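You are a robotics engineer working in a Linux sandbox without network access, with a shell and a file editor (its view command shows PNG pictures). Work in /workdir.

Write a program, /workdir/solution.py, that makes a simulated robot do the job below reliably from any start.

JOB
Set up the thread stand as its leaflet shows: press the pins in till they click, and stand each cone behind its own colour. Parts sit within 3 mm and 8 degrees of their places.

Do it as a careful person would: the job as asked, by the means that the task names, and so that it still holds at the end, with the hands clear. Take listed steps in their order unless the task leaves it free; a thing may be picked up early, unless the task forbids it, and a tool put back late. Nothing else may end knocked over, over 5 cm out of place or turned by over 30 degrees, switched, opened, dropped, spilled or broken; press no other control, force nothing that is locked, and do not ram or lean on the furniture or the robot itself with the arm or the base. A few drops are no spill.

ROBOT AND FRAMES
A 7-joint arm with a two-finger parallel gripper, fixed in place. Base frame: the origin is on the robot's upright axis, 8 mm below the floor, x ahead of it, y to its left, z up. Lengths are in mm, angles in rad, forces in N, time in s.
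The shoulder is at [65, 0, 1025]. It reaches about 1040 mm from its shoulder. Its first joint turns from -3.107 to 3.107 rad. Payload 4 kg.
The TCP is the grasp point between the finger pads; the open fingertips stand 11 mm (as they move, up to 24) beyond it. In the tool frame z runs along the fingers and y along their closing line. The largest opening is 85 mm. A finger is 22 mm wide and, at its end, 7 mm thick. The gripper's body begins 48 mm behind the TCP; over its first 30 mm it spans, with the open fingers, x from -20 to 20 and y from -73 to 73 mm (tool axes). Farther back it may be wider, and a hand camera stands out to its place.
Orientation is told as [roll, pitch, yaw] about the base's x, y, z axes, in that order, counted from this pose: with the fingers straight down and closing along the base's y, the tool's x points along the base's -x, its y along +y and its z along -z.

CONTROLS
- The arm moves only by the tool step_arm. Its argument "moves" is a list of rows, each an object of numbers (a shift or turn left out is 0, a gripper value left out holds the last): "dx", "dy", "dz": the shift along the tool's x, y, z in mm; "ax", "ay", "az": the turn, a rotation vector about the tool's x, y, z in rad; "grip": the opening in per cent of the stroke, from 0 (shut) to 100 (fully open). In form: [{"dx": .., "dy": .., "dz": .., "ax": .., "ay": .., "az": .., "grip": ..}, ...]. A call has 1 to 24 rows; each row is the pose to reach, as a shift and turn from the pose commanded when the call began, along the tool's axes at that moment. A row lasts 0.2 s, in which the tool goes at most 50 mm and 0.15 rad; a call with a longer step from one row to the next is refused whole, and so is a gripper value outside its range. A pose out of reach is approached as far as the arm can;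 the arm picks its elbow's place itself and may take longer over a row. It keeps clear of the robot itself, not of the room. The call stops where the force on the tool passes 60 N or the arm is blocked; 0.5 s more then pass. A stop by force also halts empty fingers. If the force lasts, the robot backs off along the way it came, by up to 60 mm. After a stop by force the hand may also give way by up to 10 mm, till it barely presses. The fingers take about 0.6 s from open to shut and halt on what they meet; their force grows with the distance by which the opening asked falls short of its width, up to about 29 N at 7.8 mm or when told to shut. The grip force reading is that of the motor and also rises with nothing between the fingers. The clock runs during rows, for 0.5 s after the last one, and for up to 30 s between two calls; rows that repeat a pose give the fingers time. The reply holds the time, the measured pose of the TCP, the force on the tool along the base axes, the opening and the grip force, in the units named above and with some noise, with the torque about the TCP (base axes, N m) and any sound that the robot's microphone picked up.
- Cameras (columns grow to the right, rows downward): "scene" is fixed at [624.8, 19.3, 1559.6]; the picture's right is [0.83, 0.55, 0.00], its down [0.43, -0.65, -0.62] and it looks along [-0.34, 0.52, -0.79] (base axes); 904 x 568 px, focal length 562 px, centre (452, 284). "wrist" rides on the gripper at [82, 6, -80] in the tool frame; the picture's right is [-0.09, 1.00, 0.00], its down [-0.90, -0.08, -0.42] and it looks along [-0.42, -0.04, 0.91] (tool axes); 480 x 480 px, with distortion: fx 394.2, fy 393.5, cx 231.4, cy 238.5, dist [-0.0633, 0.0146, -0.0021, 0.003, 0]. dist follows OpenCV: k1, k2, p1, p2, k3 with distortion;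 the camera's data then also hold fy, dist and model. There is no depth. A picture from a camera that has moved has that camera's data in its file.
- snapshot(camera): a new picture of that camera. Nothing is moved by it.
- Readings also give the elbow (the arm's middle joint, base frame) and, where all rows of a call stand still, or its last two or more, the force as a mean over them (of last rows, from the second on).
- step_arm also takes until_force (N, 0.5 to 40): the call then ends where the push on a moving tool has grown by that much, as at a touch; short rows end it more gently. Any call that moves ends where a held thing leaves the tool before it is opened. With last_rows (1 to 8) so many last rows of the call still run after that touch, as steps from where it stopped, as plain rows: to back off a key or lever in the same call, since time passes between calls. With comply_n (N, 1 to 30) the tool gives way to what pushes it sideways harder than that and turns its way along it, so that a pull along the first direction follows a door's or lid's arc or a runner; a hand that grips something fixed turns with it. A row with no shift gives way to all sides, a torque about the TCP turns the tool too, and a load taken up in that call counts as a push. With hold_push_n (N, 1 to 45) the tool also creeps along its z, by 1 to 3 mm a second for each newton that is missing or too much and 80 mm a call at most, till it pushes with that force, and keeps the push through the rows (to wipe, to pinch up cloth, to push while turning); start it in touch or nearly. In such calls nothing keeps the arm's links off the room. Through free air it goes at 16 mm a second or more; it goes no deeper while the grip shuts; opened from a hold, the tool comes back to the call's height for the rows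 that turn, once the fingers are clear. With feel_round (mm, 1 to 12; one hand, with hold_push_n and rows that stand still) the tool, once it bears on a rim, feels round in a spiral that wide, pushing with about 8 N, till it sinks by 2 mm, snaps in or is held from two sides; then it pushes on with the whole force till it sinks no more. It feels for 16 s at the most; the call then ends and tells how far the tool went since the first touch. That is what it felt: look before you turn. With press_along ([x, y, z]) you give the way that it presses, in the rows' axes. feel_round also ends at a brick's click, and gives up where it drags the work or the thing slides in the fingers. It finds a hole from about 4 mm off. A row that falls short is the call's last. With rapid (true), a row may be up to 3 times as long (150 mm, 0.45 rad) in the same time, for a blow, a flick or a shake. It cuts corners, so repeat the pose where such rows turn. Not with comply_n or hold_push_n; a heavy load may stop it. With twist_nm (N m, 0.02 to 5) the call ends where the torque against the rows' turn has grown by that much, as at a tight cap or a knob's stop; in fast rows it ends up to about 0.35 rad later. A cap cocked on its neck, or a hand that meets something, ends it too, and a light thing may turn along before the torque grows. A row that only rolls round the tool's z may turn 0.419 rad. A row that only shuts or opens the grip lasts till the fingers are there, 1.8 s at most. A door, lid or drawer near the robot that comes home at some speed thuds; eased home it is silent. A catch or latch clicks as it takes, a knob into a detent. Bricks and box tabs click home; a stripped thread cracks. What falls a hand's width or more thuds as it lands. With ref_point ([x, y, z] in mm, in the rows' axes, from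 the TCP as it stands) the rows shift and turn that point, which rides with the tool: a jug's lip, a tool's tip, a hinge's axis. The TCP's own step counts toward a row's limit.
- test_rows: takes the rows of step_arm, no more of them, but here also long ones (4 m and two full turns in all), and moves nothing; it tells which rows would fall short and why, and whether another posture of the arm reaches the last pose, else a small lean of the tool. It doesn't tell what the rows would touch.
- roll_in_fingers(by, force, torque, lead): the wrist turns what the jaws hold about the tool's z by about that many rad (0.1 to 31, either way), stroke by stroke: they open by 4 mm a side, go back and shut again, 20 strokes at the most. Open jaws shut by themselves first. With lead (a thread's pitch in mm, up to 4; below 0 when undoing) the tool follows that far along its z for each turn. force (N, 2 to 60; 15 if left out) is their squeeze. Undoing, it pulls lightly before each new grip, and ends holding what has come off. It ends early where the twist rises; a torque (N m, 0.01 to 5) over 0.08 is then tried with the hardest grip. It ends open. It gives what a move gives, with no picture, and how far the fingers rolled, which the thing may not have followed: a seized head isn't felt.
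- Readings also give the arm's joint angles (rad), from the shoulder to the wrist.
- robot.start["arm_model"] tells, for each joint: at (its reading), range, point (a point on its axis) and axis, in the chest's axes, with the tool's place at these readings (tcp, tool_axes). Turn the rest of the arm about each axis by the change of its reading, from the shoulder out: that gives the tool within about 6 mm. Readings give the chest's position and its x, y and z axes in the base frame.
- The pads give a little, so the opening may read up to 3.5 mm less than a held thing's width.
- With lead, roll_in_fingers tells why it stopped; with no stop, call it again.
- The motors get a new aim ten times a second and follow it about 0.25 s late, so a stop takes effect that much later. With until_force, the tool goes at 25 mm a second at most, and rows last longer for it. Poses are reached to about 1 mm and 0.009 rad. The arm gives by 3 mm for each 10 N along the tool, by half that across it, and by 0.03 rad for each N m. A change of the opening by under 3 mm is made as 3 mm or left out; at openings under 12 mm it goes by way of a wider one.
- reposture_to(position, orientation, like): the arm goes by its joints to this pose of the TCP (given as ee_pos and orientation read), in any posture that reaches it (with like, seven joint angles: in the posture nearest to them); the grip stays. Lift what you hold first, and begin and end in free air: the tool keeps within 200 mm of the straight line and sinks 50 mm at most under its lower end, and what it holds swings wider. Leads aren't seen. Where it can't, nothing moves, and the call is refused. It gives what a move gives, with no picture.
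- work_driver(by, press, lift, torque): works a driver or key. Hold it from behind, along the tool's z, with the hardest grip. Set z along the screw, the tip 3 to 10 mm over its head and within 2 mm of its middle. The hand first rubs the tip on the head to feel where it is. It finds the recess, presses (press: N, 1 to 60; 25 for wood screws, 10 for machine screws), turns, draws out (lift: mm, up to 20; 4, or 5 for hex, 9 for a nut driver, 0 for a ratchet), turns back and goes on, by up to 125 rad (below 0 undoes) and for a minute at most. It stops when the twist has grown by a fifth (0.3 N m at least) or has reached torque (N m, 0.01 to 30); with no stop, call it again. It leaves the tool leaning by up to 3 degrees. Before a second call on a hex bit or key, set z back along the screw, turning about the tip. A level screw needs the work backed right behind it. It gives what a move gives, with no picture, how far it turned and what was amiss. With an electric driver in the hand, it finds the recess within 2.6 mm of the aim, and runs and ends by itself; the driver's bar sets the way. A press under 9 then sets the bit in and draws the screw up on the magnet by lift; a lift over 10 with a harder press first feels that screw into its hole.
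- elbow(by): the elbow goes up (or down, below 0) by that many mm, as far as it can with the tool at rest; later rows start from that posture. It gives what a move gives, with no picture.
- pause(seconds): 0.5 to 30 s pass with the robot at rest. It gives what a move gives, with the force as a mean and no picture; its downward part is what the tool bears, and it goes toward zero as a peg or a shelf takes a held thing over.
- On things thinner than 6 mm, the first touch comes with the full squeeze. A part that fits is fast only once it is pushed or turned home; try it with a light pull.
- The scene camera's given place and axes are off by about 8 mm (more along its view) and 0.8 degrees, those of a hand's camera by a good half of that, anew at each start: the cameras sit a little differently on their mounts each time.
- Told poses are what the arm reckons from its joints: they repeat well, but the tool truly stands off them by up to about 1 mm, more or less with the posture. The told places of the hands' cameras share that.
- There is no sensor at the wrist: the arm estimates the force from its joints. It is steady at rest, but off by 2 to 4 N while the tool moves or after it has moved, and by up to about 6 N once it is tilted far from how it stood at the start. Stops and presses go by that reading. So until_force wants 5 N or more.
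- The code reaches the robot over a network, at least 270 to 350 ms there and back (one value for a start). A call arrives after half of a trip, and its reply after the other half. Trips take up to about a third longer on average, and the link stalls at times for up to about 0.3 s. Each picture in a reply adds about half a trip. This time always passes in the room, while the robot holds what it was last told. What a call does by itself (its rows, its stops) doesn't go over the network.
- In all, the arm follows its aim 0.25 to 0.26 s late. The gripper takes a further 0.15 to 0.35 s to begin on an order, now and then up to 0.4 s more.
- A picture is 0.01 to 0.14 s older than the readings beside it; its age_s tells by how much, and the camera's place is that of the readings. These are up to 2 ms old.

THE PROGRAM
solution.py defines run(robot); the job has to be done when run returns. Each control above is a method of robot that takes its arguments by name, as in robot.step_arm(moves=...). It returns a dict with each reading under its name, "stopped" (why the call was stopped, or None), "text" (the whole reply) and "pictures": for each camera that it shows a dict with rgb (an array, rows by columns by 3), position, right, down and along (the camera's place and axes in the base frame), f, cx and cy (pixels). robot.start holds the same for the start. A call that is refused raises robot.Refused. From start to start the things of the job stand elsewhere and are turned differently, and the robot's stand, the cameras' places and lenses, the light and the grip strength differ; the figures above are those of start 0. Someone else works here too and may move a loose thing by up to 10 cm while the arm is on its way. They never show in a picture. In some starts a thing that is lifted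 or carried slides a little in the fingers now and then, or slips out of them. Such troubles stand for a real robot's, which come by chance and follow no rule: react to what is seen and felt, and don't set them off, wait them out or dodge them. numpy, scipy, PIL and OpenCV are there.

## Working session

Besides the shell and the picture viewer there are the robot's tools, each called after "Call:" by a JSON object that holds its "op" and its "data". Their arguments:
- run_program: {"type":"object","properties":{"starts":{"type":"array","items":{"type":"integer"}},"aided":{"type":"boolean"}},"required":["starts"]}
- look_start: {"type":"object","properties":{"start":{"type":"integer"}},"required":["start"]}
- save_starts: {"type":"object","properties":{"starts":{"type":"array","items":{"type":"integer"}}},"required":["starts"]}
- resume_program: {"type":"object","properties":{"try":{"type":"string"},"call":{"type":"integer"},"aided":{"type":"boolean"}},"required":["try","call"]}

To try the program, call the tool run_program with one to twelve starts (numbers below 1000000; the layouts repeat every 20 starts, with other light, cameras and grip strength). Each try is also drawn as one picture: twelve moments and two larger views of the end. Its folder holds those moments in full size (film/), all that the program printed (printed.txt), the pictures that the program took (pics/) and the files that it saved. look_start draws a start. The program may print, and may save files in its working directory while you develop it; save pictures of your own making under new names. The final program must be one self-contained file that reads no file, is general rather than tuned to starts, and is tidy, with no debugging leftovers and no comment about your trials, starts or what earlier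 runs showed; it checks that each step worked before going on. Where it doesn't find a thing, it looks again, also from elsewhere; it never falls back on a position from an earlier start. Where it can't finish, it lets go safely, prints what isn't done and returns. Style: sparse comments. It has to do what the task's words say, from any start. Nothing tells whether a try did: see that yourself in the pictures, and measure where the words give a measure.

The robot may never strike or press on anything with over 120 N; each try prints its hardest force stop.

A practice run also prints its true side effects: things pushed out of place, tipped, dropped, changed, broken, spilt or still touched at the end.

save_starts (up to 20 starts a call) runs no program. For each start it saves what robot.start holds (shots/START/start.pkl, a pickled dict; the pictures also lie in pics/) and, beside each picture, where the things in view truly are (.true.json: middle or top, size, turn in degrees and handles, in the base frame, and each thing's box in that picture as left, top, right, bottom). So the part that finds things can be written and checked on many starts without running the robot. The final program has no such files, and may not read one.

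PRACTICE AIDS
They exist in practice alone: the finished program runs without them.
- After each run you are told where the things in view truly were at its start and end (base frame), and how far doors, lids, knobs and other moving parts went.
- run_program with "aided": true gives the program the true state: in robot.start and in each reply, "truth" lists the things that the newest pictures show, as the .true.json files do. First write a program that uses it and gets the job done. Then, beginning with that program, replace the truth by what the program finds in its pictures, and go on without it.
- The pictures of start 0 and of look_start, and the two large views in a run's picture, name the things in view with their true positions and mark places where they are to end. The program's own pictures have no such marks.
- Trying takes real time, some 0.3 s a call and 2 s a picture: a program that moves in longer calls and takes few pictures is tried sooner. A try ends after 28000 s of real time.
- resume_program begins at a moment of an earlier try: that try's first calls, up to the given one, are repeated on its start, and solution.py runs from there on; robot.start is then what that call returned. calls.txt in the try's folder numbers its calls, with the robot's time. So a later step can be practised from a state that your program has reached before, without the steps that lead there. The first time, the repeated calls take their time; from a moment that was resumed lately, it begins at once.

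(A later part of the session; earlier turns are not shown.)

```bash
cd /workdir && cat src/p3_bench.py src/p4_find.py src/p5_arm.py
```

```text
@functools.lru_cache(maxsize=None)
def hand_model(opening):
    centres, axes, halves = map(np.array, zip(*hand_boxes(opening)))
    signs = np.array(list(itertools.product((-1, 1), repeat=3)))
    corners = centres[:, None] + (signs * halves[:, None]) @ axes.transpose(0, 2, 1)
    return centres, axes, halves, corners.reshape(-1, 3)


def hand_distance(points, opening):
    """Distance from the hand to the nearest of the points (tool frame), AMPLE at most."""
    centres, axes, halves, corners = hand_model(round(opening))
    points = points[((points > corners.min(0) - AMPLE) & (points < corners.max(0) + AMPLE)).all(1)]
    outside = abs((points - centres[:, None]) @ axes) - halves[:, None]
    return norm(np.maximum(outside, 0)).min(initial=AMPLE)


class Bench:
    """What is known of the things on the table."""

    def __init__(self):
        self.plate = self.rack = self.felt = self.held = None
        self.parts = []
        self.backdrop = np.zeros((0, 3))
        self.unexplored = TABLE + 270

    def others(self, *parts):
        return [p for p in (self.plate, self.rack, *self.parts) if p is not None and p not in parts]

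    def missing(self, kind):
        return len(KIT[kind].seats) - sum(part.kind == kind for part in [*self.parts, self.held] if part)

    def seat(self, kind, k):
        """A part as it stands when it is on its k-th seat."""
        return Part(kind, self.plate.scale, self.plate.at(KIT[kind].seats[k]), self.plate.R)

    def seated(self, kind, k):
        return next((part for part in self.parts if (part.kind, part.seat) == (kind, k)), None)

    def loose(self):
        return [part for part in self.parts if part.seat is None]

    def move_plate(self, seen):
        for part in self.parts:
            if part.seat is not None:
                part.adopt(part.seen_from(self.plate.p, self.plate.R).carried(seen.p, seen.R))
        self.plate.adopt(seen)

    def floor(self, points, margin=0.0):
        """Height of the mat, the felt or the plate under the points."""
        z = np.full(points.shape[:-1], self.rack.p[2] - BOARD[2] * self.rack.scale)
        for frame, size, top in ((self.rack, BOARD, 0), (self.plate, PLATE, PLATE[2])):
            over = (abs(frame.local(points)[..., :2]) < np.add(size[:2], margin)).all(-1)
            z = np.where(over, frame.at(Z * top)[2], z)
        return z

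    def grid(self, area, cell):
        """Points on the floor over an area (x0, x1, y0, y1) of the board's frame."""
        x, y = np.meshgrid(np.arange(*area[:2], cell), np.arange(*area[2:], cell))
        points = self.rack.at(np.stack([x, y, 0 * x], -1))
        points[..., 2] = self.floor(points)
        return points

    def rested(self, part):
        """The part raised or lowered till it touches the floor."""
        return part.posed(part.p + Z * (self.floor(part.skin, -2) - part.skin[:, 2]).max(), part.R)

    def clearing(self, part):
        """The roomiest place on the felt, rather near the plate."""
        spots = self.grid((-380, 381, -60, 61), 10).reshape(-1, 3)
        spots = spots[spots[:, 2] < self.rack.p[2] + 1]
        taken = np.vstack([other.skin[:, :2] for other in self.others(part)])
        room = np.minimum(KDTree(taken).query(spots[:, :2])[0], 115)
        return spots[np.argmax(room - 0.03 * norm(spots - self.plate.p))]

    def gaps(self, poses, opening, held=None, ignore=()):
        """For each pose, the room in mm round the hand and what it holds."""
        cloud = np.vstack([self.backdrop] + [part.skin for part in self.others(*ignore)])
        corners = hand_model(round(opening))[3]
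        tree = KDTree(cloud) if held else None
        gaps = []
        for p, R in poses:
            hand = p + corners @ R.T
            gap = min(hand_distance((cloud - p) @ R, opening), hand[:, 2].min() - self.unexplored)
            if self.rack:
                gap = min(gap, 4 * (hand[:, 2] - self.floor(hand, 3)).min())
            if held:
                load = p + held.skin @ R.T
                gap = min(gap, tree.query(load)[0].min(), (load[:, 2] - self.floor(load)).min())
            gaps.append(gap)
        return np.array(gaps)


def hue(colour):
    """A colour's hue and saturation as a complex number."""
    return colour @ np.exp(2j * np.pi * np.arange(3) / 3) / (colour.sum(-1) + 0.1)


def greenness(colour):
    return (hue(colour) * np.exp(-2.65j)).real


def find_plate(view):
    """The plate, known by its row of four holes with coloured dots in front."""
    grey = view.smooth.max(2)
    paper = cv2.morphologyEx(grey, cv2.MORPH_CLOSE, cv2.getStructuringElement(cv2.MORPH_ELLIPSE, (29, 29)))
    _, _, stats, centres = cv2.connectedComponentsWithStats(((grey < 0.6 * paper) & (paper > 80)).astype(np.uint8))
    area = stats[:, 4]
    centres = centres[(area > 12) & (area < 600) & (area > 0.55 * stats[:, 2] * stats[:, 3])]
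    if len(centres) < 4:
        return None
    spots = view.onto(centres, view.eye[2] - 1) - view.eye
    best, least = None, 0.02
    for a, b in itertools.permutations(spots, 2):
        pitch = norm(b - a) / 3
        if not 0.08 < pitch < 0.6 or any(norm(spots - a - (b - a) * k / 3).min() > 0.04 * pitch for k in (1, 2)):
            continue
        plate = Part("plate", 0.96, np.zeros(3), turn(Z * heading(b - a)))
        plate.p = view.eye + (a + b) / 2 * 66 * plate.scale / pitch - plate.at(HOLES.mean(0))
        dots, white = (view.colours(plate.at(at)) for at in (DOTS, (DOTS + HOLES) / 2))
        colourful = abs(hue(dots) - hue(white)).min()
        if colourful > least and view.shows(plate.at(DOTS)).all() and (dots.min(1) < white.min(1)).all():
            between = view.colours(plate.at((DOTS[1:] + DOTS[:-1]) / 2))
            if between.min() > 0.55 * white.min():
                best, least = plate, colourful
    return best


def spot_centre(view, centre, radius):
    """The pixel at the middle of a dark disc that lies level near the given centre."""
    rays = circle(0, 0, 0, 16)[:, :3] / 16
    t = np.linspace(0.3, 1.55, 41) * radius
    for _ in range(3):
        profile = view.sample(view.project(centre + rays[:, None] * t[:, None])).sum(2)
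        slope = ndimage.gaussian_filter1d(profile, 2.5, axis=1, order=1, mode="nearest")
        weight = np.maximum(slope - slope.max(1, keepdims=True) / 2, 0) + 1e-9
        rim = weight @ t / weight.sum(1)
        ring = least_squares(lambda x: rays[:, :2] @ x[:2] + x[2] - rim, [0, 0, radius], loss="cauchy", f_scale=0.2)
        centre = centre + [*ring.x[:2], 0]
    return view.project(centre)


def calibrate(sightings):
    """The camera's correction, the plate and the misfit in pixels, from (view, rough plate) pairs."""
    marks, seen = np.r_[HOLES, DOTS], []
    for view, plate in sightings:
        clear = marks[view.framed(view.project(plate.at(marks)), 14) & view.shows(plate.at(marks))]
        seen.append((view, clear, np.reshape([spot_centre(view, p, 5.2) for p in plate.at(clear)], (-1, 2))))

    def plate_of(x):
        return Part("plate", x[10], x[6:9], turn(Z * x[9]))

    def misfit(x):
        errors = [10 * x[:3], 0.02 * x[3:6]]
        for view, clear, pixels in seen:
            view.correct(x[:6])
            errors.append((view.project(plate_of(x).at(clear)) - pixels).ravel())
        return np.concatenate(errors)

    rough = sightings[0][1]
    x = least_squares(misfit, np.r_[np.zeros(6), rough.p, heading(rough.R[:, 0]), rough.scale], x_scale="jac").x
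    x = least_squares(misfit, x, x_scale="jac", loss="cauchy", f_scale=0.7).x
    return x[:6], plate_of(x), np.median(abs(misfit(x)))


def felt_colour(views, bench):
    points = bench.grid((-400, 400, -120, 120), 10).reshape(-1, 3)
    return np.median(np.vstack([view.colours(points[view.shows(points)]) for view in views]), 0)


def backdrop(views, bench):
    """Points on the leaflet: it leans back from where the mat's green ends behind the board."""
    grid = bench.grid((-450, 451, 146, 400), 2)[:, ::4]
    green = np.any([view.framed(view.project(grid)) & (greenness(view.colours(grid) / bench.felt) > 0.04)
                    for view in views], 0)
    covered = ndimage.binary_opening(~green, np.ones((5, 13)))
    covered[-1] = True
    rows = []
    for height in np.r_[0:30:6, 30:265:18]:
        first = ndimage.minimum_filter1d(covered.argmax(0), 1 + 2 * int(height / 30 + 0.7))
        rows.append(grid[first, np.arange(len(first))] + height * (Z + 0.55 * bench.rack.R[:, 1]))
    return np.vstack(rows)


def peaks(score, apart, count=40):
    tops = np.argwhere((score == ndimage.maximum_filter(score, apart)) & (score > 0))
    return [tuple(tops[k]) for k in np.argsort(-score[tuple(tops.T)])[:count]]


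def vacant(grid, bench):
    """Where no known part stands."""
    taken = np.vstack([bench.plate.at([SOCKET])] + [part.skin for part in bench.parts])[:, :2]
    return KDTree(taken).query(grid[..., :2], distance_upper_bound=9)[0] > 8


def standing_guesses(kind, views, bench, area):
    """Slides the upright part's outline over the area."""
    grid = bench.grid(area, 1.3 if kind == "mast" else 2.5)
    score = np.zeros(grid.shape[:2])
    part = Part(kind, bench.rack.scale, grid[0, 0], bench.rack.R)
    for i, j in itertools.product(*(range(0, n, 28) for n in score.shape)):
        tile = grid[i:i + 28, j:j + 28]
        part = part.posed(tile.mean((0, 1)), part.R)
        shifts = tile.reshape(-1, 3) - part.p
        support = rate(part, views, np.c_[shifts, 0 * shifts], part.p, doubt=100)
        score[i:i + 28, j:j + 28] = support.reshape(tile.shape[:2])
    return [part.posed(grid[ij], part.R) for ij in peaks(score * vacant(grid, bench), 11)]


def lying_guesses(kind, tilt, views, bench, area):
    """Turns and slides the outline of a part that lies flat over a picture made from above."""
    cell, board, stance = 1.5, bench.rack, turn(Y * tilt)
    part = Part(kind, 1.0, np.zeros(3), stance)
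    part.p = -part.middle * [1, 1, 0] - Z * part.skin[:, 2].min()
    edges = part.shape.outline(part.local(Z * 2000))
    points, tangents = part.at(edges[:, :3]), edges[:, 3:] @ stance.T
    flat = abs(tangents[:, 2]) < 0.7
    grid = bench.grid(np.add(area, [-60, 60, -60, 60]), cell)
    grain, seen = 0, 0.5
    for view in views:
        pixels = view.project(grid + Z * board.scale * np.median(points[:, 2])).astype(np.float32)
        inside = view.framed(pixels, 6)[..., None]
        grain = grain + inside * grain_of(cv2.remap(view.smooth, pixels, None, cv2.INTER_LINEAR))
        seen = seen + inside
    grain = (grain / seen).astype(np.float32)
    half = int(norm(points).max() / cell) + 2
    best, best_yaw = np.zeros((2, *grid.shape[:2]))
    for yaw in np.arange(0, np.pi * (1 if kind in ("pin", "bar") else 2), 1.5 / half):
        x, y, _ = np.round(half + turn(Z * yaw) @ points[flat].T / cell).astype(int)
        angle = 2 * (heading(tangents[flat].T) + yaw)
        pattern = np.zeros((2, 2 * half + 1, 2 * half + 1), np.float32)
        pattern[:, y, x] = -np.cos(angle), -np.sin(angle)
        score = sum(cv2.filter2D(grain[..., k], -1, pattern[k], borderType=cv2.BORDER_CONSTANT) for k in (0, 1))
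        best_yaw[score > best] = yaw
        best = np.maximum(best, score)
    return [Part(kind, board.scale, grid[ij] + board.scale * R @ part.p, R @ stance)
            for ij in peaks(best * vacant(grid, bench), 15) for R in [board.R @ turn(Z * best_yaw[ij])]]


def colour_of(part, views, bench):
    """The part's colour as a multiple of the felt's, or None where it doesn't show."""
    points = part.middle + 0.6 * (part.skin - part.middle)
    samples = np.vstack([view.colours(points[view.shows(points, near_sight(part, view, bench.others(part)))])
                         for view in views])
    return np.median(samples, 0) / bench.felt if len(samples) > 10 else None


def suits(kind, colour):
    """Whether a part of this kind could have that colour."""
    if colour is None:
        return False
    if kind == "holder":
        return colour.mean() < 0.75 and abs(hue(colour)) < 0.07
    if kind == "cone":
        return abs(hue(colour)) > 0.05
    if kind == "bar":
        return colour.mean() > 0.6 and greenness(colour) > 0.015
    return colour.mean() > 0.4 and greenness(colour) < 0.035


def settle(guess, views, bench, enough=0.6):
    """The guess fitted to the pictures; unless that fits well enough, it is also tried askew."""
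    others, kind = bench.others(guess), guess.kind
    tips, spread = [], None
    if kind == "bar":
        tips, spread = [guess.R[:, 0] * a for a in (-0.5, -0.25, 0, 0.25, 0.5)], [5, 5, 6, 0.12, 0.06, 0.03]
    elif guess.lying:
        side, slope = unit(np.cross(Z, guess.R[:, 2])), KIT[kind].repose - guess.tilt
        tips = [rotvec(turn(Z * yaw) @ turn(side * (slope + a))) for yaw in (0, np.pi) for a in (-0.2, 0, 0.2)]
        spread = [8, 5, 8, 0.05, 0.12, 0]
    elif kind == "holder":
        tips = [guess.R @ turn(Z * k * np.pi / 4) @ X * 0.35 for k in range(8)] + [guess.R[:, 0] * np.pi]
        spread = [6, 6, 7, 0.12, 0.12, 0]
    elif kind == "mast":
        tips, spread = [Z * a for a in (-0.52, 0, 0.52)], [3, 3, 0, 0.02, 0.02, 0.26]
    if kind == "bar" or guess.tilt > 0.1:
        best = search(guess, views, [4, 4, 3, 0, 0, 0.03], others=others)
        best = fit(best, views, [4, 4, 2, 0.02, 0.02, 0.2], others=others)
    else:
        best = search(guess, views, [3, 3, 0, 0, 0, 0], others=others)
        best = fit(best, views, [3, 3, 0.5, 0.006, 0.006, 0.2], others=others)
    least = best.score + (0 if guess.tilt > 0.1 else 0.04)
    for tip in tips if best.score < enough else ():
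        other = bench.rested(guess.turned(tip)) if guess.lying else guess.turned(tip)
        other = search(other, views, spread, frame=guess.R, others=others)
        other = fit(other, views, [4, 4, 4, 0.1, 0.1, 0.1], others=others)
        if other.score > least:
            best, least = other, other.score
    return best


def on_seat(seat, views, others):
    """The part as it shows on this seat, at any height of its travel."""
    half = KIT[seat.kind].travel / 2
    higher = search(seat.posed(seat.p + Z * half, seat.R), views, [1, 1, half, 0.03, 0.03, 0], others=others)
    home = search(seat, views, [1, 1, 1, 0.03, 0.03, 0], seat.p, others=others)
    higher, home = (fit(part, views, [0.5, 0.5, 2, 0.02, 0.02, 0.03], part.p, others=others) for part in (higher, home))
    return higher if higher.score > home.score + 0.05 else home


def overlaps(part, other):
    if other.seat is not None and other.kind != part.kind and norm((part.p - other.p)[:2]) < 3:
        return False
    core = other.local(part.middle + 0.5 * (part.skin - part.middle))
    inside = np.any([(core @ planes[:, :3].T < planes[:, 3] + 2).all(1) for planes in other.shape.solids], 0)
    return inside.mean() > 0.3


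def finds(kind, views, bench, area, fallen=False, earlier=()):
    """What could be a missing part of this kind, the likeliest first.

    What shows just so in the earlier views is more likely a pattern on the table.
    """
    groups = [] if kind == "bar" else [standing_guesses(kind, views, bench, area)]
    if fallen or kind == "bar":
        groups.append(lying_guesses(kind, KIT[kind].repose, views, bench, area))
    found = []
    for guesses in groups:
        guesses = [guess for guess in guesses if suits(kind, colour_of(guess, views, bench))]
        found += [settle(guess, views, bench) for guess in guesses[:bench.missing(kind) + 6]]
    found = [part for part in found if bench.rested(part).p[2] < part.p[2] + 5]
    for part in found if earlier else ():
        part.score -= 0.5 * max(0, fit(part, earlier, [1, 1, 1, 0, 0, 0]).score - 0.2)
    return sorted(found, key=lambda part: -part.score)


RISES = (0, 30, 60, 100, 140, 190, 240)


class Trouble(Exception):
    """A step did not go as planned."""


def attitude(roll, pitch, yaw):
    return Rotation.from_euler("xyz", [roll, pitch, yaw]).as_matrix() @ DOWN


def raised(pose, by):
    return pose[0] + Z * by, pose[1]


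def backed(pose, by):
    """The pose drawn back as steeply as the plane of the pads allows."""
    y = pose[1][:, 1]
    return pose[0] + by * unit(Z - y[2] * y), pose[1]


class Arm:
    """Moves the tool to poses (position, axes) in the base frame, clear of the bench's things."""

    UPPER, FORE, HAND = 421, 314, 310

    def __init__(self, robot, bench):
        self.robot, self.bench = robot, bench
        self.reading = start = robot.start
        self.shoulder = np.add(start["chest position"], start["arm_model"]["point"][1])
        self.pose = p, R = self.measured
        camera = View(start["pictures"]["wrist"])
        self.mount = R.T @ (camera.eye - p), R.T @ camera.R
        self.fix = np.zeros(6)
        self.clicked = False

    @property
    def measured(self):
        return np.array(self.reading["ee_pos"], float), attitude(*self.reading["orientation"])

    @property
    def opening(self):
        return self.reading["opening"]

    @property
    def held(self):
        return self.bench.held

    def snap(self):
        picture = self.robot.snapshot(camera="wrist")["pictures"]["wrist"]
        return View(picture, self.fix, self.mount, self.opening)

    def wrist(self, pose):
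        return pose[0] - self.HAND * pose[1][:, 2] - self.shoulder

    def high_elbow(self, wrist):
        out = unit(wrist)
        along = min((self.UPPER ** 2 - self.FORE ** 2 + wrist @ wrist) / (2 * norm(wrist)), self.UPPER)
        return along * out + np.sqrt(self.UPPER ** 2 - along ** 2) * unit(Z - out[2] * out)

    def strain(self, pose):
        """How near the joints are to their limits: 0 at ease, 1 where the reach ends."""
        wrist, R = self.wrist(pose), pose[1]
        fore = unit(wrist - self.high_elbow(wrist))
        hinge = unit(np.cross(fore, R[:, 2]))
        bend, twist, roll = np.arccos(np.clip(
            [fore @ R[:, 2], hinge @ unit(np.cross(Z, wrist)), -hinge @ R[:, 1]], -1, 1))
        return max(0, (norm(wrist) - 650) / 72, (340 - norm(wrist)) / 65, (0.6 - bend) / 0.35,
                   (bend - 1.7) / 0.27, (twist - 0.9) / 0.9, (roll - 2.1) / 0.65)

    def within_reach(self, pose):
        wrist = self.wrist(pose)
        return pose[0] + unit(wrist) * (np.clip(norm(wrist), 276, 721) - norm(wrist)), pose[1]

    def lean_and_yaw(self, pose):
        """The tool's lean, and its yaw as the last joint has to count it."""
        lean = swing(-Z, pose[1][:, 2])
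        bearing = heading(self.wrist(pose))
        return np.r_[lean, bearing - (bearing - heading(turn(-lean) @ -pose[1][:, 0])) % (2 * np.pi)]

    def between(self, a, b, stride=42.0):
        """Poses from a (left out) to b, with a soft start and end."""
        first, last = self.lean_and_yaw(a), self.lean_and_yaw(b)
        if norm(rotvec(a[1].T @ b[1])) < 0.2 and norm(b[0] - a[0]) < 100:
            last[3] = first[3] + (last[3] - first[3] + np.pi) % (2 * np.pi) - np.pi
        n = int(max(norm(b[0] - a[0]) / stride, norm(last - first) / 0.12)) + 1
        shares = [1.0] if n == 1 else np.r_[np.arange(n) + 0.5, n] / n
        return [(a[0] + t * (b[0] - a[0]), turn(x[:3]) @ attitude(0, 0, x[3]))
                for t in shares for x in [first + t * (last - first)]]

    def arch(self, start, goal, opening, held):
        """Poses that lead up, across and down to the goal, or None; slow where room is scarce."""
        ends = self.bench.gaps([start, goal], opening, held)
        limit = max(1.1, self.strain(start) + 0.1)
        for (room, stride), rise in itertools.product(((AMPLE - 1, 42), (12, 25), (6, 12)), RISES):
            z = max(start[0][2], goal[0][2]) + rise
            corners = [start, raised(start, z - start[0][2]), raised(goal, z - goal[0][2]), goal]
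            path = []
            for a, b, need in zip(corners, corners[1:], (min(TIGHT, ends[0] - 1), room, TIGHT)):
                if need == room or norm(a[0] - b[0]) > 0.01:
                    fine = [self.within_reach(pose) for pose in self.between(a, b, stride / 2)]
                    if max(map(self.strain, fine)) > limit or self.bench.gaps(fine, opening, held).min() < need:
                        break
                    path += [self.within_reach(pose) for pose in self.between(a, b, stride)]
            else:
                return path + [goal]
        return None

    def free(self, pose, opening, held):
        return self.strain(pose) <= 1 and self.bench.gaps([pose], opening, held)[0] >= TIGHT

    def route(self, start, goal, opening, held=None):
        """One arch to the goal, else two by way of a place beside either end, else None."""
        if not self.free(goal, opening, held):
            return None
        path = self.arch(start, goal, opening, held)
        for (p, R), k in itertools.product((start, goal), range(8)):
            via = self.within_reach((p + turn(Z * k * np.pi / 4) @ [110, 0, 20], R))
            if not path and self.free(via, opening, held):
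                first = self.arch(start, via, opening, held)
                second = first and self.arch(via, goal, opening, held)
                path = second and first + second
        return path

    def step(self, poses, opening=None, **options):
        """One call of step_arm; tells why it stopped early, if it did."""
        p, R = self.pose
        rows = [dict(zip(("dx", "dy", "dz", "ax", "ay", "az"), np.r_[R.T @ (q - p), rotvec(R.T @ Q)].tolist()))
                for q, Q in poses]
        if opening is not None:
            rows = [dict(row, grip=float(np.clip(opening / 0.85, 0, 100))) for row in rows]
        self.reading = reply = self.robot.step_arm(moves=rows, **options)
        self.clicked |= any(word in str(reply.get("heard")) for word in ("snap", "click"))
        stopped = reply["stopped"] or next((key for key in reply if key.startswith("out of reach")), None)
        self.pose = poses[-1]
        if stopped and "row's line" in stopped:
            way = unit(self.pose[0] - p)
            self.pose = p + way * (way @ (self.measured[0] - p)), self.pose[1]
        elif stopped or "hold_push_n" in options:
            self.pose = self.measured
        if self.held and (self.opening < 4 or "left the tool" in str(stopped)):
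            kind, self.bench.held = self.held.kind, None
            raise Trouble(f"the {kind} slipped out of the fingers")
        return stopped

    def follow(self, poses, opening=None):
        for k in range(0, len(poses), 22):
            stopped = self.step(poses[k:k + 22], opening)
            if stopped:
                raise Trouble(f"the arm did not get there ({stopped})")
        # Only a share of the error that is left repeats in the next move.
        (p, R), (q, Q) = self.pose, self.measured
        self.pose = p + 0.3 * (q - p), turn(0.3 * rotvec(Q @ R.T)) @ R

    def go(self, goal, opening=None):
        self.follow(self.between(self.pose, goal) + [goal], opening)

    def touch(self, goal, force):
        """Goes toward the goal, slowly at the end; tells how far short of it the hand was stopped."""
        p, R = goal
        back, length = unit(self.pose[0] - p), norm(self.pose[0] - p)
        left = np.r_[np.arange(0, min(10, length), 1.7), np.arange(10, length, max(5, length / 17))]
        stopped = self.step([(p + back * d, R) for d in left[::-1]], until_force=force)
        return norm(self.pose[0] - p) if stopped else 0.0

    def grip(self, opening):
        self.step([self.pose] * 3, opening)

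    def rise(self, by):
        self.follow([self.within_reach(pose) for pose in self.between(self.pose, backed(self.pose, by), 15)])

    def unwind(self):
        """Turns the last joint away from the end of its range."""
        (p, R), roll = self.pose, self.reading["joint angles"][6]
        if abs(roll) > 2.5:
            self.follow([(p, R @ turn(Z * np.sign(roll) * 0.12 * k)) for k in range(1, 7)])

    def travel(self, goal, opening=None):
        sag = self.shoulder[2] + self.high_elbow(self.wrist(self.pose))[2] - self.reading["elbow"][2]
        if sag > 25:
            self.reading = self.robot.elbow(by=float(sag - 4))
        path = self.route(self.pose, goal, opening or self.opening, self.held)
        if path is None:
            raise Trouble("no free way for the hand")
        self.follow(path, opening)
        p, R = self.measured
        if norm(p - goal[0]) > 1.5 or norm(rotvec(R.T @ goal[1])) > 0.012:
            self.pose = p, R
            self.go(goal)

    def look(self, target, distance, yaw=None, pitch=0.3, roll=0.0):
        """A picture of the target, taken as nearly in the wished attitude as the arm can."""
        sight = self.mount[0] + distance * self.mount[1] @ unit(np.array([0, -0.1, 1]))
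        wish = self.lean_and_yaw(self.pose)[3] if yaw is None else yaw
        choices = []
        for change in itertools.product(np.arange(-3, 4) * 0.2, np.arange(-3, 4) * 0.2, np.arange(-6, 7) * 0.5):
            R = attitude(*np.add(change, [roll, pitch, wish]))
            pose = self.within_reach((target - R @ sight, R))
            shift, strain = norm(pose[0] + R @ sight - target) / distance, self.strain(pose)
            if strain < 1 and shift < 0.25:
                choices.append((norm(np.multiply(change, [1, 1, 0.5])) + 2 * shift + 0.2 * strain, pose))
        choices.sort(key=lambda choice: choice[0])
        for pose in itertools.islice((pose for _, pose in choices if self.free(pose, self.opening, self.held)), 12):
            if self.route(self.pose, pose, self.opening, self.held):
                self.travel(pose)
                view = self.snap()
                if self.held:
                    load = self.held.carried(*view.tool)
                    for planes in load.shape.solids:
                        view.block(planes, load.p, load.R)
                return view
        raise Trouble("no place to look from")
```

```bash
cd /workdir && cat src/p6_eyes.py src/p7_plan.py
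```

```text
# Where to look (x, y in the board's frame), and the hand's yaw against the board in quarter turns.
OVERVIEW = ((-300, 0, 1), (-140, 30, 1), (20, 0, 1), (170, 40, 1), (300, -40, 1), (410, 40, 1), (370, 70, 2))
CROSSWISE = ((420, -40, 0.2), (250, 60, 0.2), (80, -60, 0.2), (-90, 60, 0.2), (-280, 0, 1.8), (-60, -40, 2), (120, 60, 2))
OUTSKIRTS = ((540, -60, 1), (500, 200, 1), (280, 240, 1), (40, 240, 1), (-200, 240, 1), (-430, 180, 1), (-500, -60, 1))
NEAR, WIDE = (-500, 540, -210, 260), (-660, 680, -260, 430)
FAINT = 0.27


class Eyes:
    """Finds the things with the hand's camera and keeps the bench up to date."""

    def __init__(self, arm):
        self.arm, self.bench = arm, arm.bench
        self.dots, self.first_views = None, ()

    def sight_plate(self):
        """Looks where the scene camera points, then farther and farther from there."""
        scene = View(self.arm.robot.start["pictures"]["scene"])
        aim = scene.onto(scene.centre, TABLE + 100)[0] - 100 * Z
        fan = [[*(self.arm.shoulder[:2] + r * np.array([np.cos(a), np.sin(a)])), TABLE]
               for r in (450, 650) for a in np.arange(-2.4, 2.5, 0.4)]
        for target in [aim] + sorted(np.array(fan), key=lambda p: norm(p - aim)):
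            try:
                view = self.arm.look(target, 430, heading(target - self.arm.shoulder) - np.pi / 2)
            except Trouble:
                continue
            plate = find_plate(view)
            if plate:
                return view, plate
        raise Trouble("the stand's base was not found")

    def measure_plate(self):
        """Sees the plate from several sides, which also tells how the camera sits on the hand."""
        arm, bench = self.arm, self.bench
        arm.unwind()
        sightings = [self.sight_plate()]
        rough = sightings[0][1]
        bench.unexplored = rough.p[2] + 150
        middle, yaw = rough.at([0, -25, 18]), heading(rough.R[:, 0])
        for distance, spin, pitch, roll in ((300, 0, 0.3, 0.3), (290, 0, 0, -0.2), (290, -1.57, 0.6, 0),
                                            (290, -1.57, 0, 0), (300, -3.14, 0.1, 0), (330, -3.14, 0.4, 0.2),
                                            (330, -2.3, 0.3, 0), (330, -0.8, 0.3, 0)):
            view = arm.look(middle, distance, yaw + spin, pitch, roll)
            plate = find_plate(view)
            if plate:
                sightings.append((view, plate))
            if len(sightings) >= 6:
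                arm.fix, bench.plate, misfit = calibrate(sightings)
                if misfit < 0.5:
                    bench.rack = Part("rack", bench.plate.scale, bench.plate.p, bench.plate.R)
                    return [view for view, _ in sightings]
        raise Trouble("the stand's base could not be measured")

    def sweep(self, places):
        board, views = self.bench.rack, []
        self.bench.unexplored = board.p[2] + 190
        for x, y, quarters in places:
            with contextlib.suppress(Trouble):
                views.append(self.arm.look(board.at([x, y, 0]), 400, heading(board.R[:, 0]) - quarters * np.pi / 2))
        self.bench.unexplored = 0
        if not views:
            raise Trouble("the table cannot be looked over")
        return views

    def enter(self, part, views):
        """Adds the part to the bench if it is missing and the find can be believed."""
        bench = self.bench
        part.colour = colour_of(part, views, bench)
        if bench.missing(part.kind) and part.score > KIT[part.kind].likeness and part.colour is not None:
            if not any(overlaps(part, other) for other in bench.others()):
                bench.parts.append(part)

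    def stored(self, kind, views):
        rack = self.bench.rack
        return [settle(Part(kind, rack.scale, rack.at(spot), rack.R), views, self.bench) for spot in KIT[kind].stores]

    def survey(self):
        arm, bench = self.arm, self.bench
        close_views = self.measure_plate()
        views = self.sweep(OVERVIEW)
        arm.fix, bench.plate, _ = calibrate([(view, bench.plate) for view in close_views + views])
        bench.rack = Part("rack", bench.plate.scale, bench.plate.p, bench.plate.R)
        bench.felt = felt_colour(views, bench)
        bench.backdrop = backdrop(views, bench)
        self.dots = np.median([view.colours(bench.plate.at(DOTS)) for view in close_views], 0) / bench.felt
        for pin in self.stored("pin", views):
            self.enter(pin, views)
        for kind in ("cone", "holder", "bar", "mast"):
            for part in finds(kind, views, bench, NEAR):
                self.enter(part, views)
        for part in bench.loose():
            part.adopt(max(part, settle(part, views, bench), key=lambda find: find.score))
        if any(map(bench.missing, KIT)):
            self.seek()
        self.first_views = views

    def inspect(self, find):
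        """The find as it shows from three sides close by, and these views."""
        yaw = heading(find.p - self.arm.shoulder) - np.pi
        distance = 210 + norm(find.skin - find.middle).max()
        views = []
        for spin in (1.4, 0, -1.4):
            with contextlib.suppress(Trouble):
                views.append(self.arm.look(find.middle, distance, yaw + spin, pitch=0.1))
        return settle(find, views, self.bench, enough=1), views

    def refresh(self, views):
        """Follows what has shifted a little and forgets what is gone."""
        bench = self.bench
        if not self.check_plate(views):
            x, y, _ = bench.rack.local(bench.plate.p)
            shifts = bench.grid((x - 130, x + 130, y - 130, y + 130), 2).reshape(-1, 3) - bench.plate.p
            steps = np.c_[shifts * [1, 1, 0], 0 * shifts]
            plate = bench.plate.nudged(steps[rate(bench.plate, views, steps, bench.plate.p).argmax()], bench.plate.p)
            bench.move_plate(search(plate, views, [20, 20, 0, 0, 0, 0.25], count=8000))
            self.check_plate(views)
        for part in bench.loose():
            part.adopt(settle(part, views, bench))
            if part.score < KIT[part.kind].likeness:
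                bench.parts.remove(part)

    def seek(self):
        """Looks over the table, then from other sides and farther out, till every part is found."""
        bench, views = self.bench, []
        for places, area in ((OVERVIEW, NEAR), (CROSSWISE, NEAR), (OUTSKIRTS, WIDE)):
            views += self.sweep(places)
            self.refresh(views)
            bench.backdrop = backdrop([*self.first_views, *views], bench)
            for kind in filter(bench.missing, KIT):
                seats = [bench.seat(kind, k) for k in range(len(KIT[kind].seats))]
                found = finds(kind, views, bench, area, True, self.first_views) + self.stored(kind, views)
                found += [on_seat(seat, views, bench.others()) for seat in seats]
                for find in sorted(found, key=lambda find: -find.score)[:bench.missing(kind) + 2]:
                    new = not any(overlaps(find, other) for other in bench.others())
                    if bench.missing(kind) and new and find.score > FAINT:
                        self.enter(*self.inspect(find))
            if not any(map(bench.missing, KIT)):
                return

    def check_plate(self, views, *in_the_way):
        plate, others = self.bench.plate, [*self.bench.parts, *in_the_way]
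        seen = search(plate, views, [4, 4, 0, 0, 0, 0.02], others=others)
        seen = fit(seen, views, [2, 2, 0, 0, 0, 0.005], others=others, prior=plate)
        if seen.score > 0.45:
            self.bench.move_plate(seen)
        return seen.score > 0.45

    def check_loose(self, part):
        """The part as it shows under the open fingers."""
        view, others = self.arm.snap(), self.bench.others(part)
        lean = 0.004 if part.tilt < 0.1 else 0.03
        seen = search(part, [view], [6, 6, 0, 0, 0, 0.1 * part.lying], others=others)
        seen = fit(seen, [view], [3, 3, 0.5, lean, lean, 0.05], others=others, prior=part)
        if seen.score < FAINT:
            raise Trouble(f"the {part.kind} is not where it was")
        return seen

    def check_held(self, view):
        """The held part as it shows; where it has slid in the fingers, that is noted."""
        p, R = view.tool
        part, pivot = self.bench.held.carried(p, R), p + PAD * R[:, 2]
        kept = fit(part, [view], [0.8, 0.5, 0.4, 0.005, 0.015, 0.005], pivot, R)
        slid = search(part, [view], [6, 0, 12, 0, 0.35, 0], pivot, R, count=2500)
        slid = fit(slid, [view], [1, 0.5, 5, 0.005, 0.08, 0.005], pivot, R, prior=part)
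        moved = norm(view.project(slid.skin) - view.project(part.skin)).max()
        if slid.score < kept.score + 0.04 or moved < 4.5:
            return kept
        self.bench.held = slid.seen_from(p, R)
        return slid

    def check_seated(self, kind, k, views):
        """The part on this seat if it sits well there, else None."""
        seat = self.bench.seat(kind, k)
        seen = on_seat(seat, views, self.bench.others(self.bench.seated(kind, k)))
        return seen if seen.score > FAINT and norm(seen.middle - seat.middle) < 3 and seen.tilt < 0.1 else None


Grasp = namedtuple("Grasp", "cost pose width opening")
LEANS = np.radians([0, 8, -8, 15, -15, 22, -22, 30, -30, 42, -42, 55, -55])


def turns(part):
    """The part's axes, in each of the ways that it can be turned about its own z."""
    ways = KIT[part.kind].ways
    level = np.arctan2(part.R[2, 1], part.R[2, 0]) if ways > 4 and part.tilt > 0.1 else 0
    return [part.R @ turn(Z * (level + 2 * np.pi * k / ways)) for k in range(ways)]


def between_pads(held):
    """The part (tool frame) as the closing fingers square and centre it."""
    axes = [Q[:, 1] for Q in turns(held)] + [held.R[:, 2], -held.R[:, 2]]
    across = max(axes, key=lambda axis: axis[1])
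    if KIT[held.kind].ways > 4 and abs(held.R[1, 2]) < 0.7:
        across = unit(Y - held.R[1, 2] * held.R[:, 2])
    held = held.nudged(np.r_[0, 0, 0, swing(across, Y)], PAD * Z)
    return held.posed(held.p - held.middle * Y, held.R)


def holds(part):
    """Ways to take the part: a cost, the closing line and the point between the pads."""
    height = part.shape.height
    spots = [(0, Z * KIT[part.kind].hold)]
    if part.kind == "bar":
        spots += [(3, spots[0][1] + X * x) for x in (-66, 66)]
    elif part.lying:
        spots = [(cost, Z * share * height) for cost, share in ((0, 0.52), (0.2, 0.72), (0.6, 0.3))]
    ways = [(cost, Q[:, 1], part.at(spot)) for cost, spot in spots for Q in turns(part)]
    if part.lying and part.kind in ("pin", "holder"):
        side = unit(np.cross(Z, part.R[:, 2]))
        ways += [(1 + abs(x) / 20, sign * part.R[:, 2], part.middle + x * side) for sign in (1, -1) for x in (0, 8, -8)]
    return [way for way in ways if abs(way[1][2]) < 0.6]


class Planner:
    """Chooses how to take a part so that the hand has room both there and where it goes."""

    def __init__(self, arm):
        self.arm, self.bench = arm, arm.bench

    def awkwardness(self, pose):
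        lean = self.arm.lean_and_yaw(pose)
        return 0.75 * norm(lean[:3]) ** 2 + 0.06 * norm(lean - self.arm.lean_and_yaw(self.arm.pose))

    def effort(self, pose, width, opening, part, rise):
        """How hard it is on joints and room to come down to this pose from that far above."""
        strain = max(self.arm.strain(pose), self.arm.strain(backed(pose, rise)))
        if strain > 0.95:
            return np.inf
        gap = self.bench.gaps([pose], width, ignore=[part])[0]
        if gap > TIGHT:
            column = [backed(pose, h) for h in (0, 12, 25, 40, APPROACH)]
            column += [raised(column[-1], h) for h in (25, 55, 90, 130)]
            gap = min(gap, *self.bench.gaps(column, opening, ignore=[part]))
        return strain ** 2 + 5 * max(0, 1 - gap / 16) ** 3 if gap > TIGHT + 0.5 else np.inf

    def grasps(self, part):
        for cost, y, point in holds(part):
            down, skin = unit(y[2] * y - Z), part.skin - point
            width = 2 * abs(skin[norm(np.cross(skin, y)) < 14] @ y).max()
            pads = hand_model(round(width))[3][:16]
            for lean in LEANS:
                R = np.array([np.cross(y, down), y, down]).T @ turn(Y * lean)
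                p = point - min(PAD, fingertip(width) - 7) * R[:, 2]
                tips = p + pads @ R.T
                lift = max(0, (1 if part.lying else 2.5) - (tips[:, 2] - self.bench.floor(tips, 3)).min())
                depth = point[2] - lift - tips[:, 2].reshape(2, 8).min(1).max()
                for play in (15, 8) if depth > 2.8 else ():
                    pose = p + Z * lift, R
                    extra = self.awkwardness(pose) + 0.5 * (play < 10) + 0.15 * max(0, 7 - depth)
                    yield Grasp(cost + extra, pose, width, min(width + play, 85))

    def best_put(self, held, goal, width, part=None):
        """The cost and the tool's pose for setting what is held on the goal."""
        rise = HOVER + KIT[goal.kind].travel * (not goal.lying)
        poses = [(goal.p - R @ held.p, R) for Q in turns(goal) for R in [Q @ held.R.T]]
        costs = [self.awkwardness(pose) + self.effort(pose, width, min(width + PLAY, 85), part, rise) for pose in poses]
        return min(costs), poses[np.argmin(costs)]

    def best_grasp(self, part, goal, instead_of=None):
        """The easiest grasp that also suits the goal; its cost is infinite where there is none."""
        best, puts, itself = Grasp(np.inf, None, 0, 0), {}, instead_of or part
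        for grasp in sorted(self.grasps(part), key=lambda grasp: grasp.cost):
            held = part.seen_from(*grasp.pose)
            alike = tuple(np.r_[held.p, 50 * held.R[:, 2]].round())
            if grasp.cost + puts.get(alike, 0) >= best.cost or hand_distance(held.skin, grasp.opening) < 2:
                continue
            cost = grasp.cost + self.effort(*grasp[1:], itself, APPROACH)
            if cost < best.cost and alike not in puts:
                puts[alike] = self.best_put(held, goal, grasp.width, itself)[0]
            if cost + puts.get(alike, 0) < best.cost:
                best = grasp._replace(cost=cost + puts[alike])
        return best

    def rests(self, part):
        """Ways to set the part down in the open."""
        spot, spec = self.bench.clearing(part), KIT[part.kind]
        stances = [turn(Z * k * np.pi / 4) @ turn(Y * spec.repose) for k in range(8)]
        if part.kind in ("holder", "cone") or not part.lying:
            stances.append(np.eye(3))
        rests = [part.posed(spot, self.bench.rack.R @ R) for R in stances]
        rests = [self.bench.rested(rest.posed(2 * spot - rest.middle, rest.R)) for rest in rests]
        cloud = KDTree(np.vstack([other.skin for other in self.bench.others(part)]))
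        return [rest.posed(rest.p + 2 * Z, rest.R) for rest in rests if cloud.query(rest.skin)[0].min() > 12]

    def plan(self, part, seat):
        """A grasp that leads to the seat, else a grasp and a place from which one will."""
        if part.kind == "pin" and part.lying:
            ends = part, part.turned(part.R[:, 1] * np.pi)
            part.adopt(min(ends, key=lambda pin: self.best_grasp(pin, seat, part).cost))
        grasp = self.best_grasp(part, seat)
        if grasp.cost < np.inf:
            return grasp, None
        onward = [(self.best_grasp(rest, seat, part).cost, rest) for rest in self.rests(part)]
        for cost, rest in sorted(onward, key=lambda choice: choice[0]):
            grasp = self.best_grasp(part, rest)
            if cost + grasp.cost < np.inf:
                return grasp, rest
        raise Trouble(f"the hand cannot get at the {part.kind}")
```

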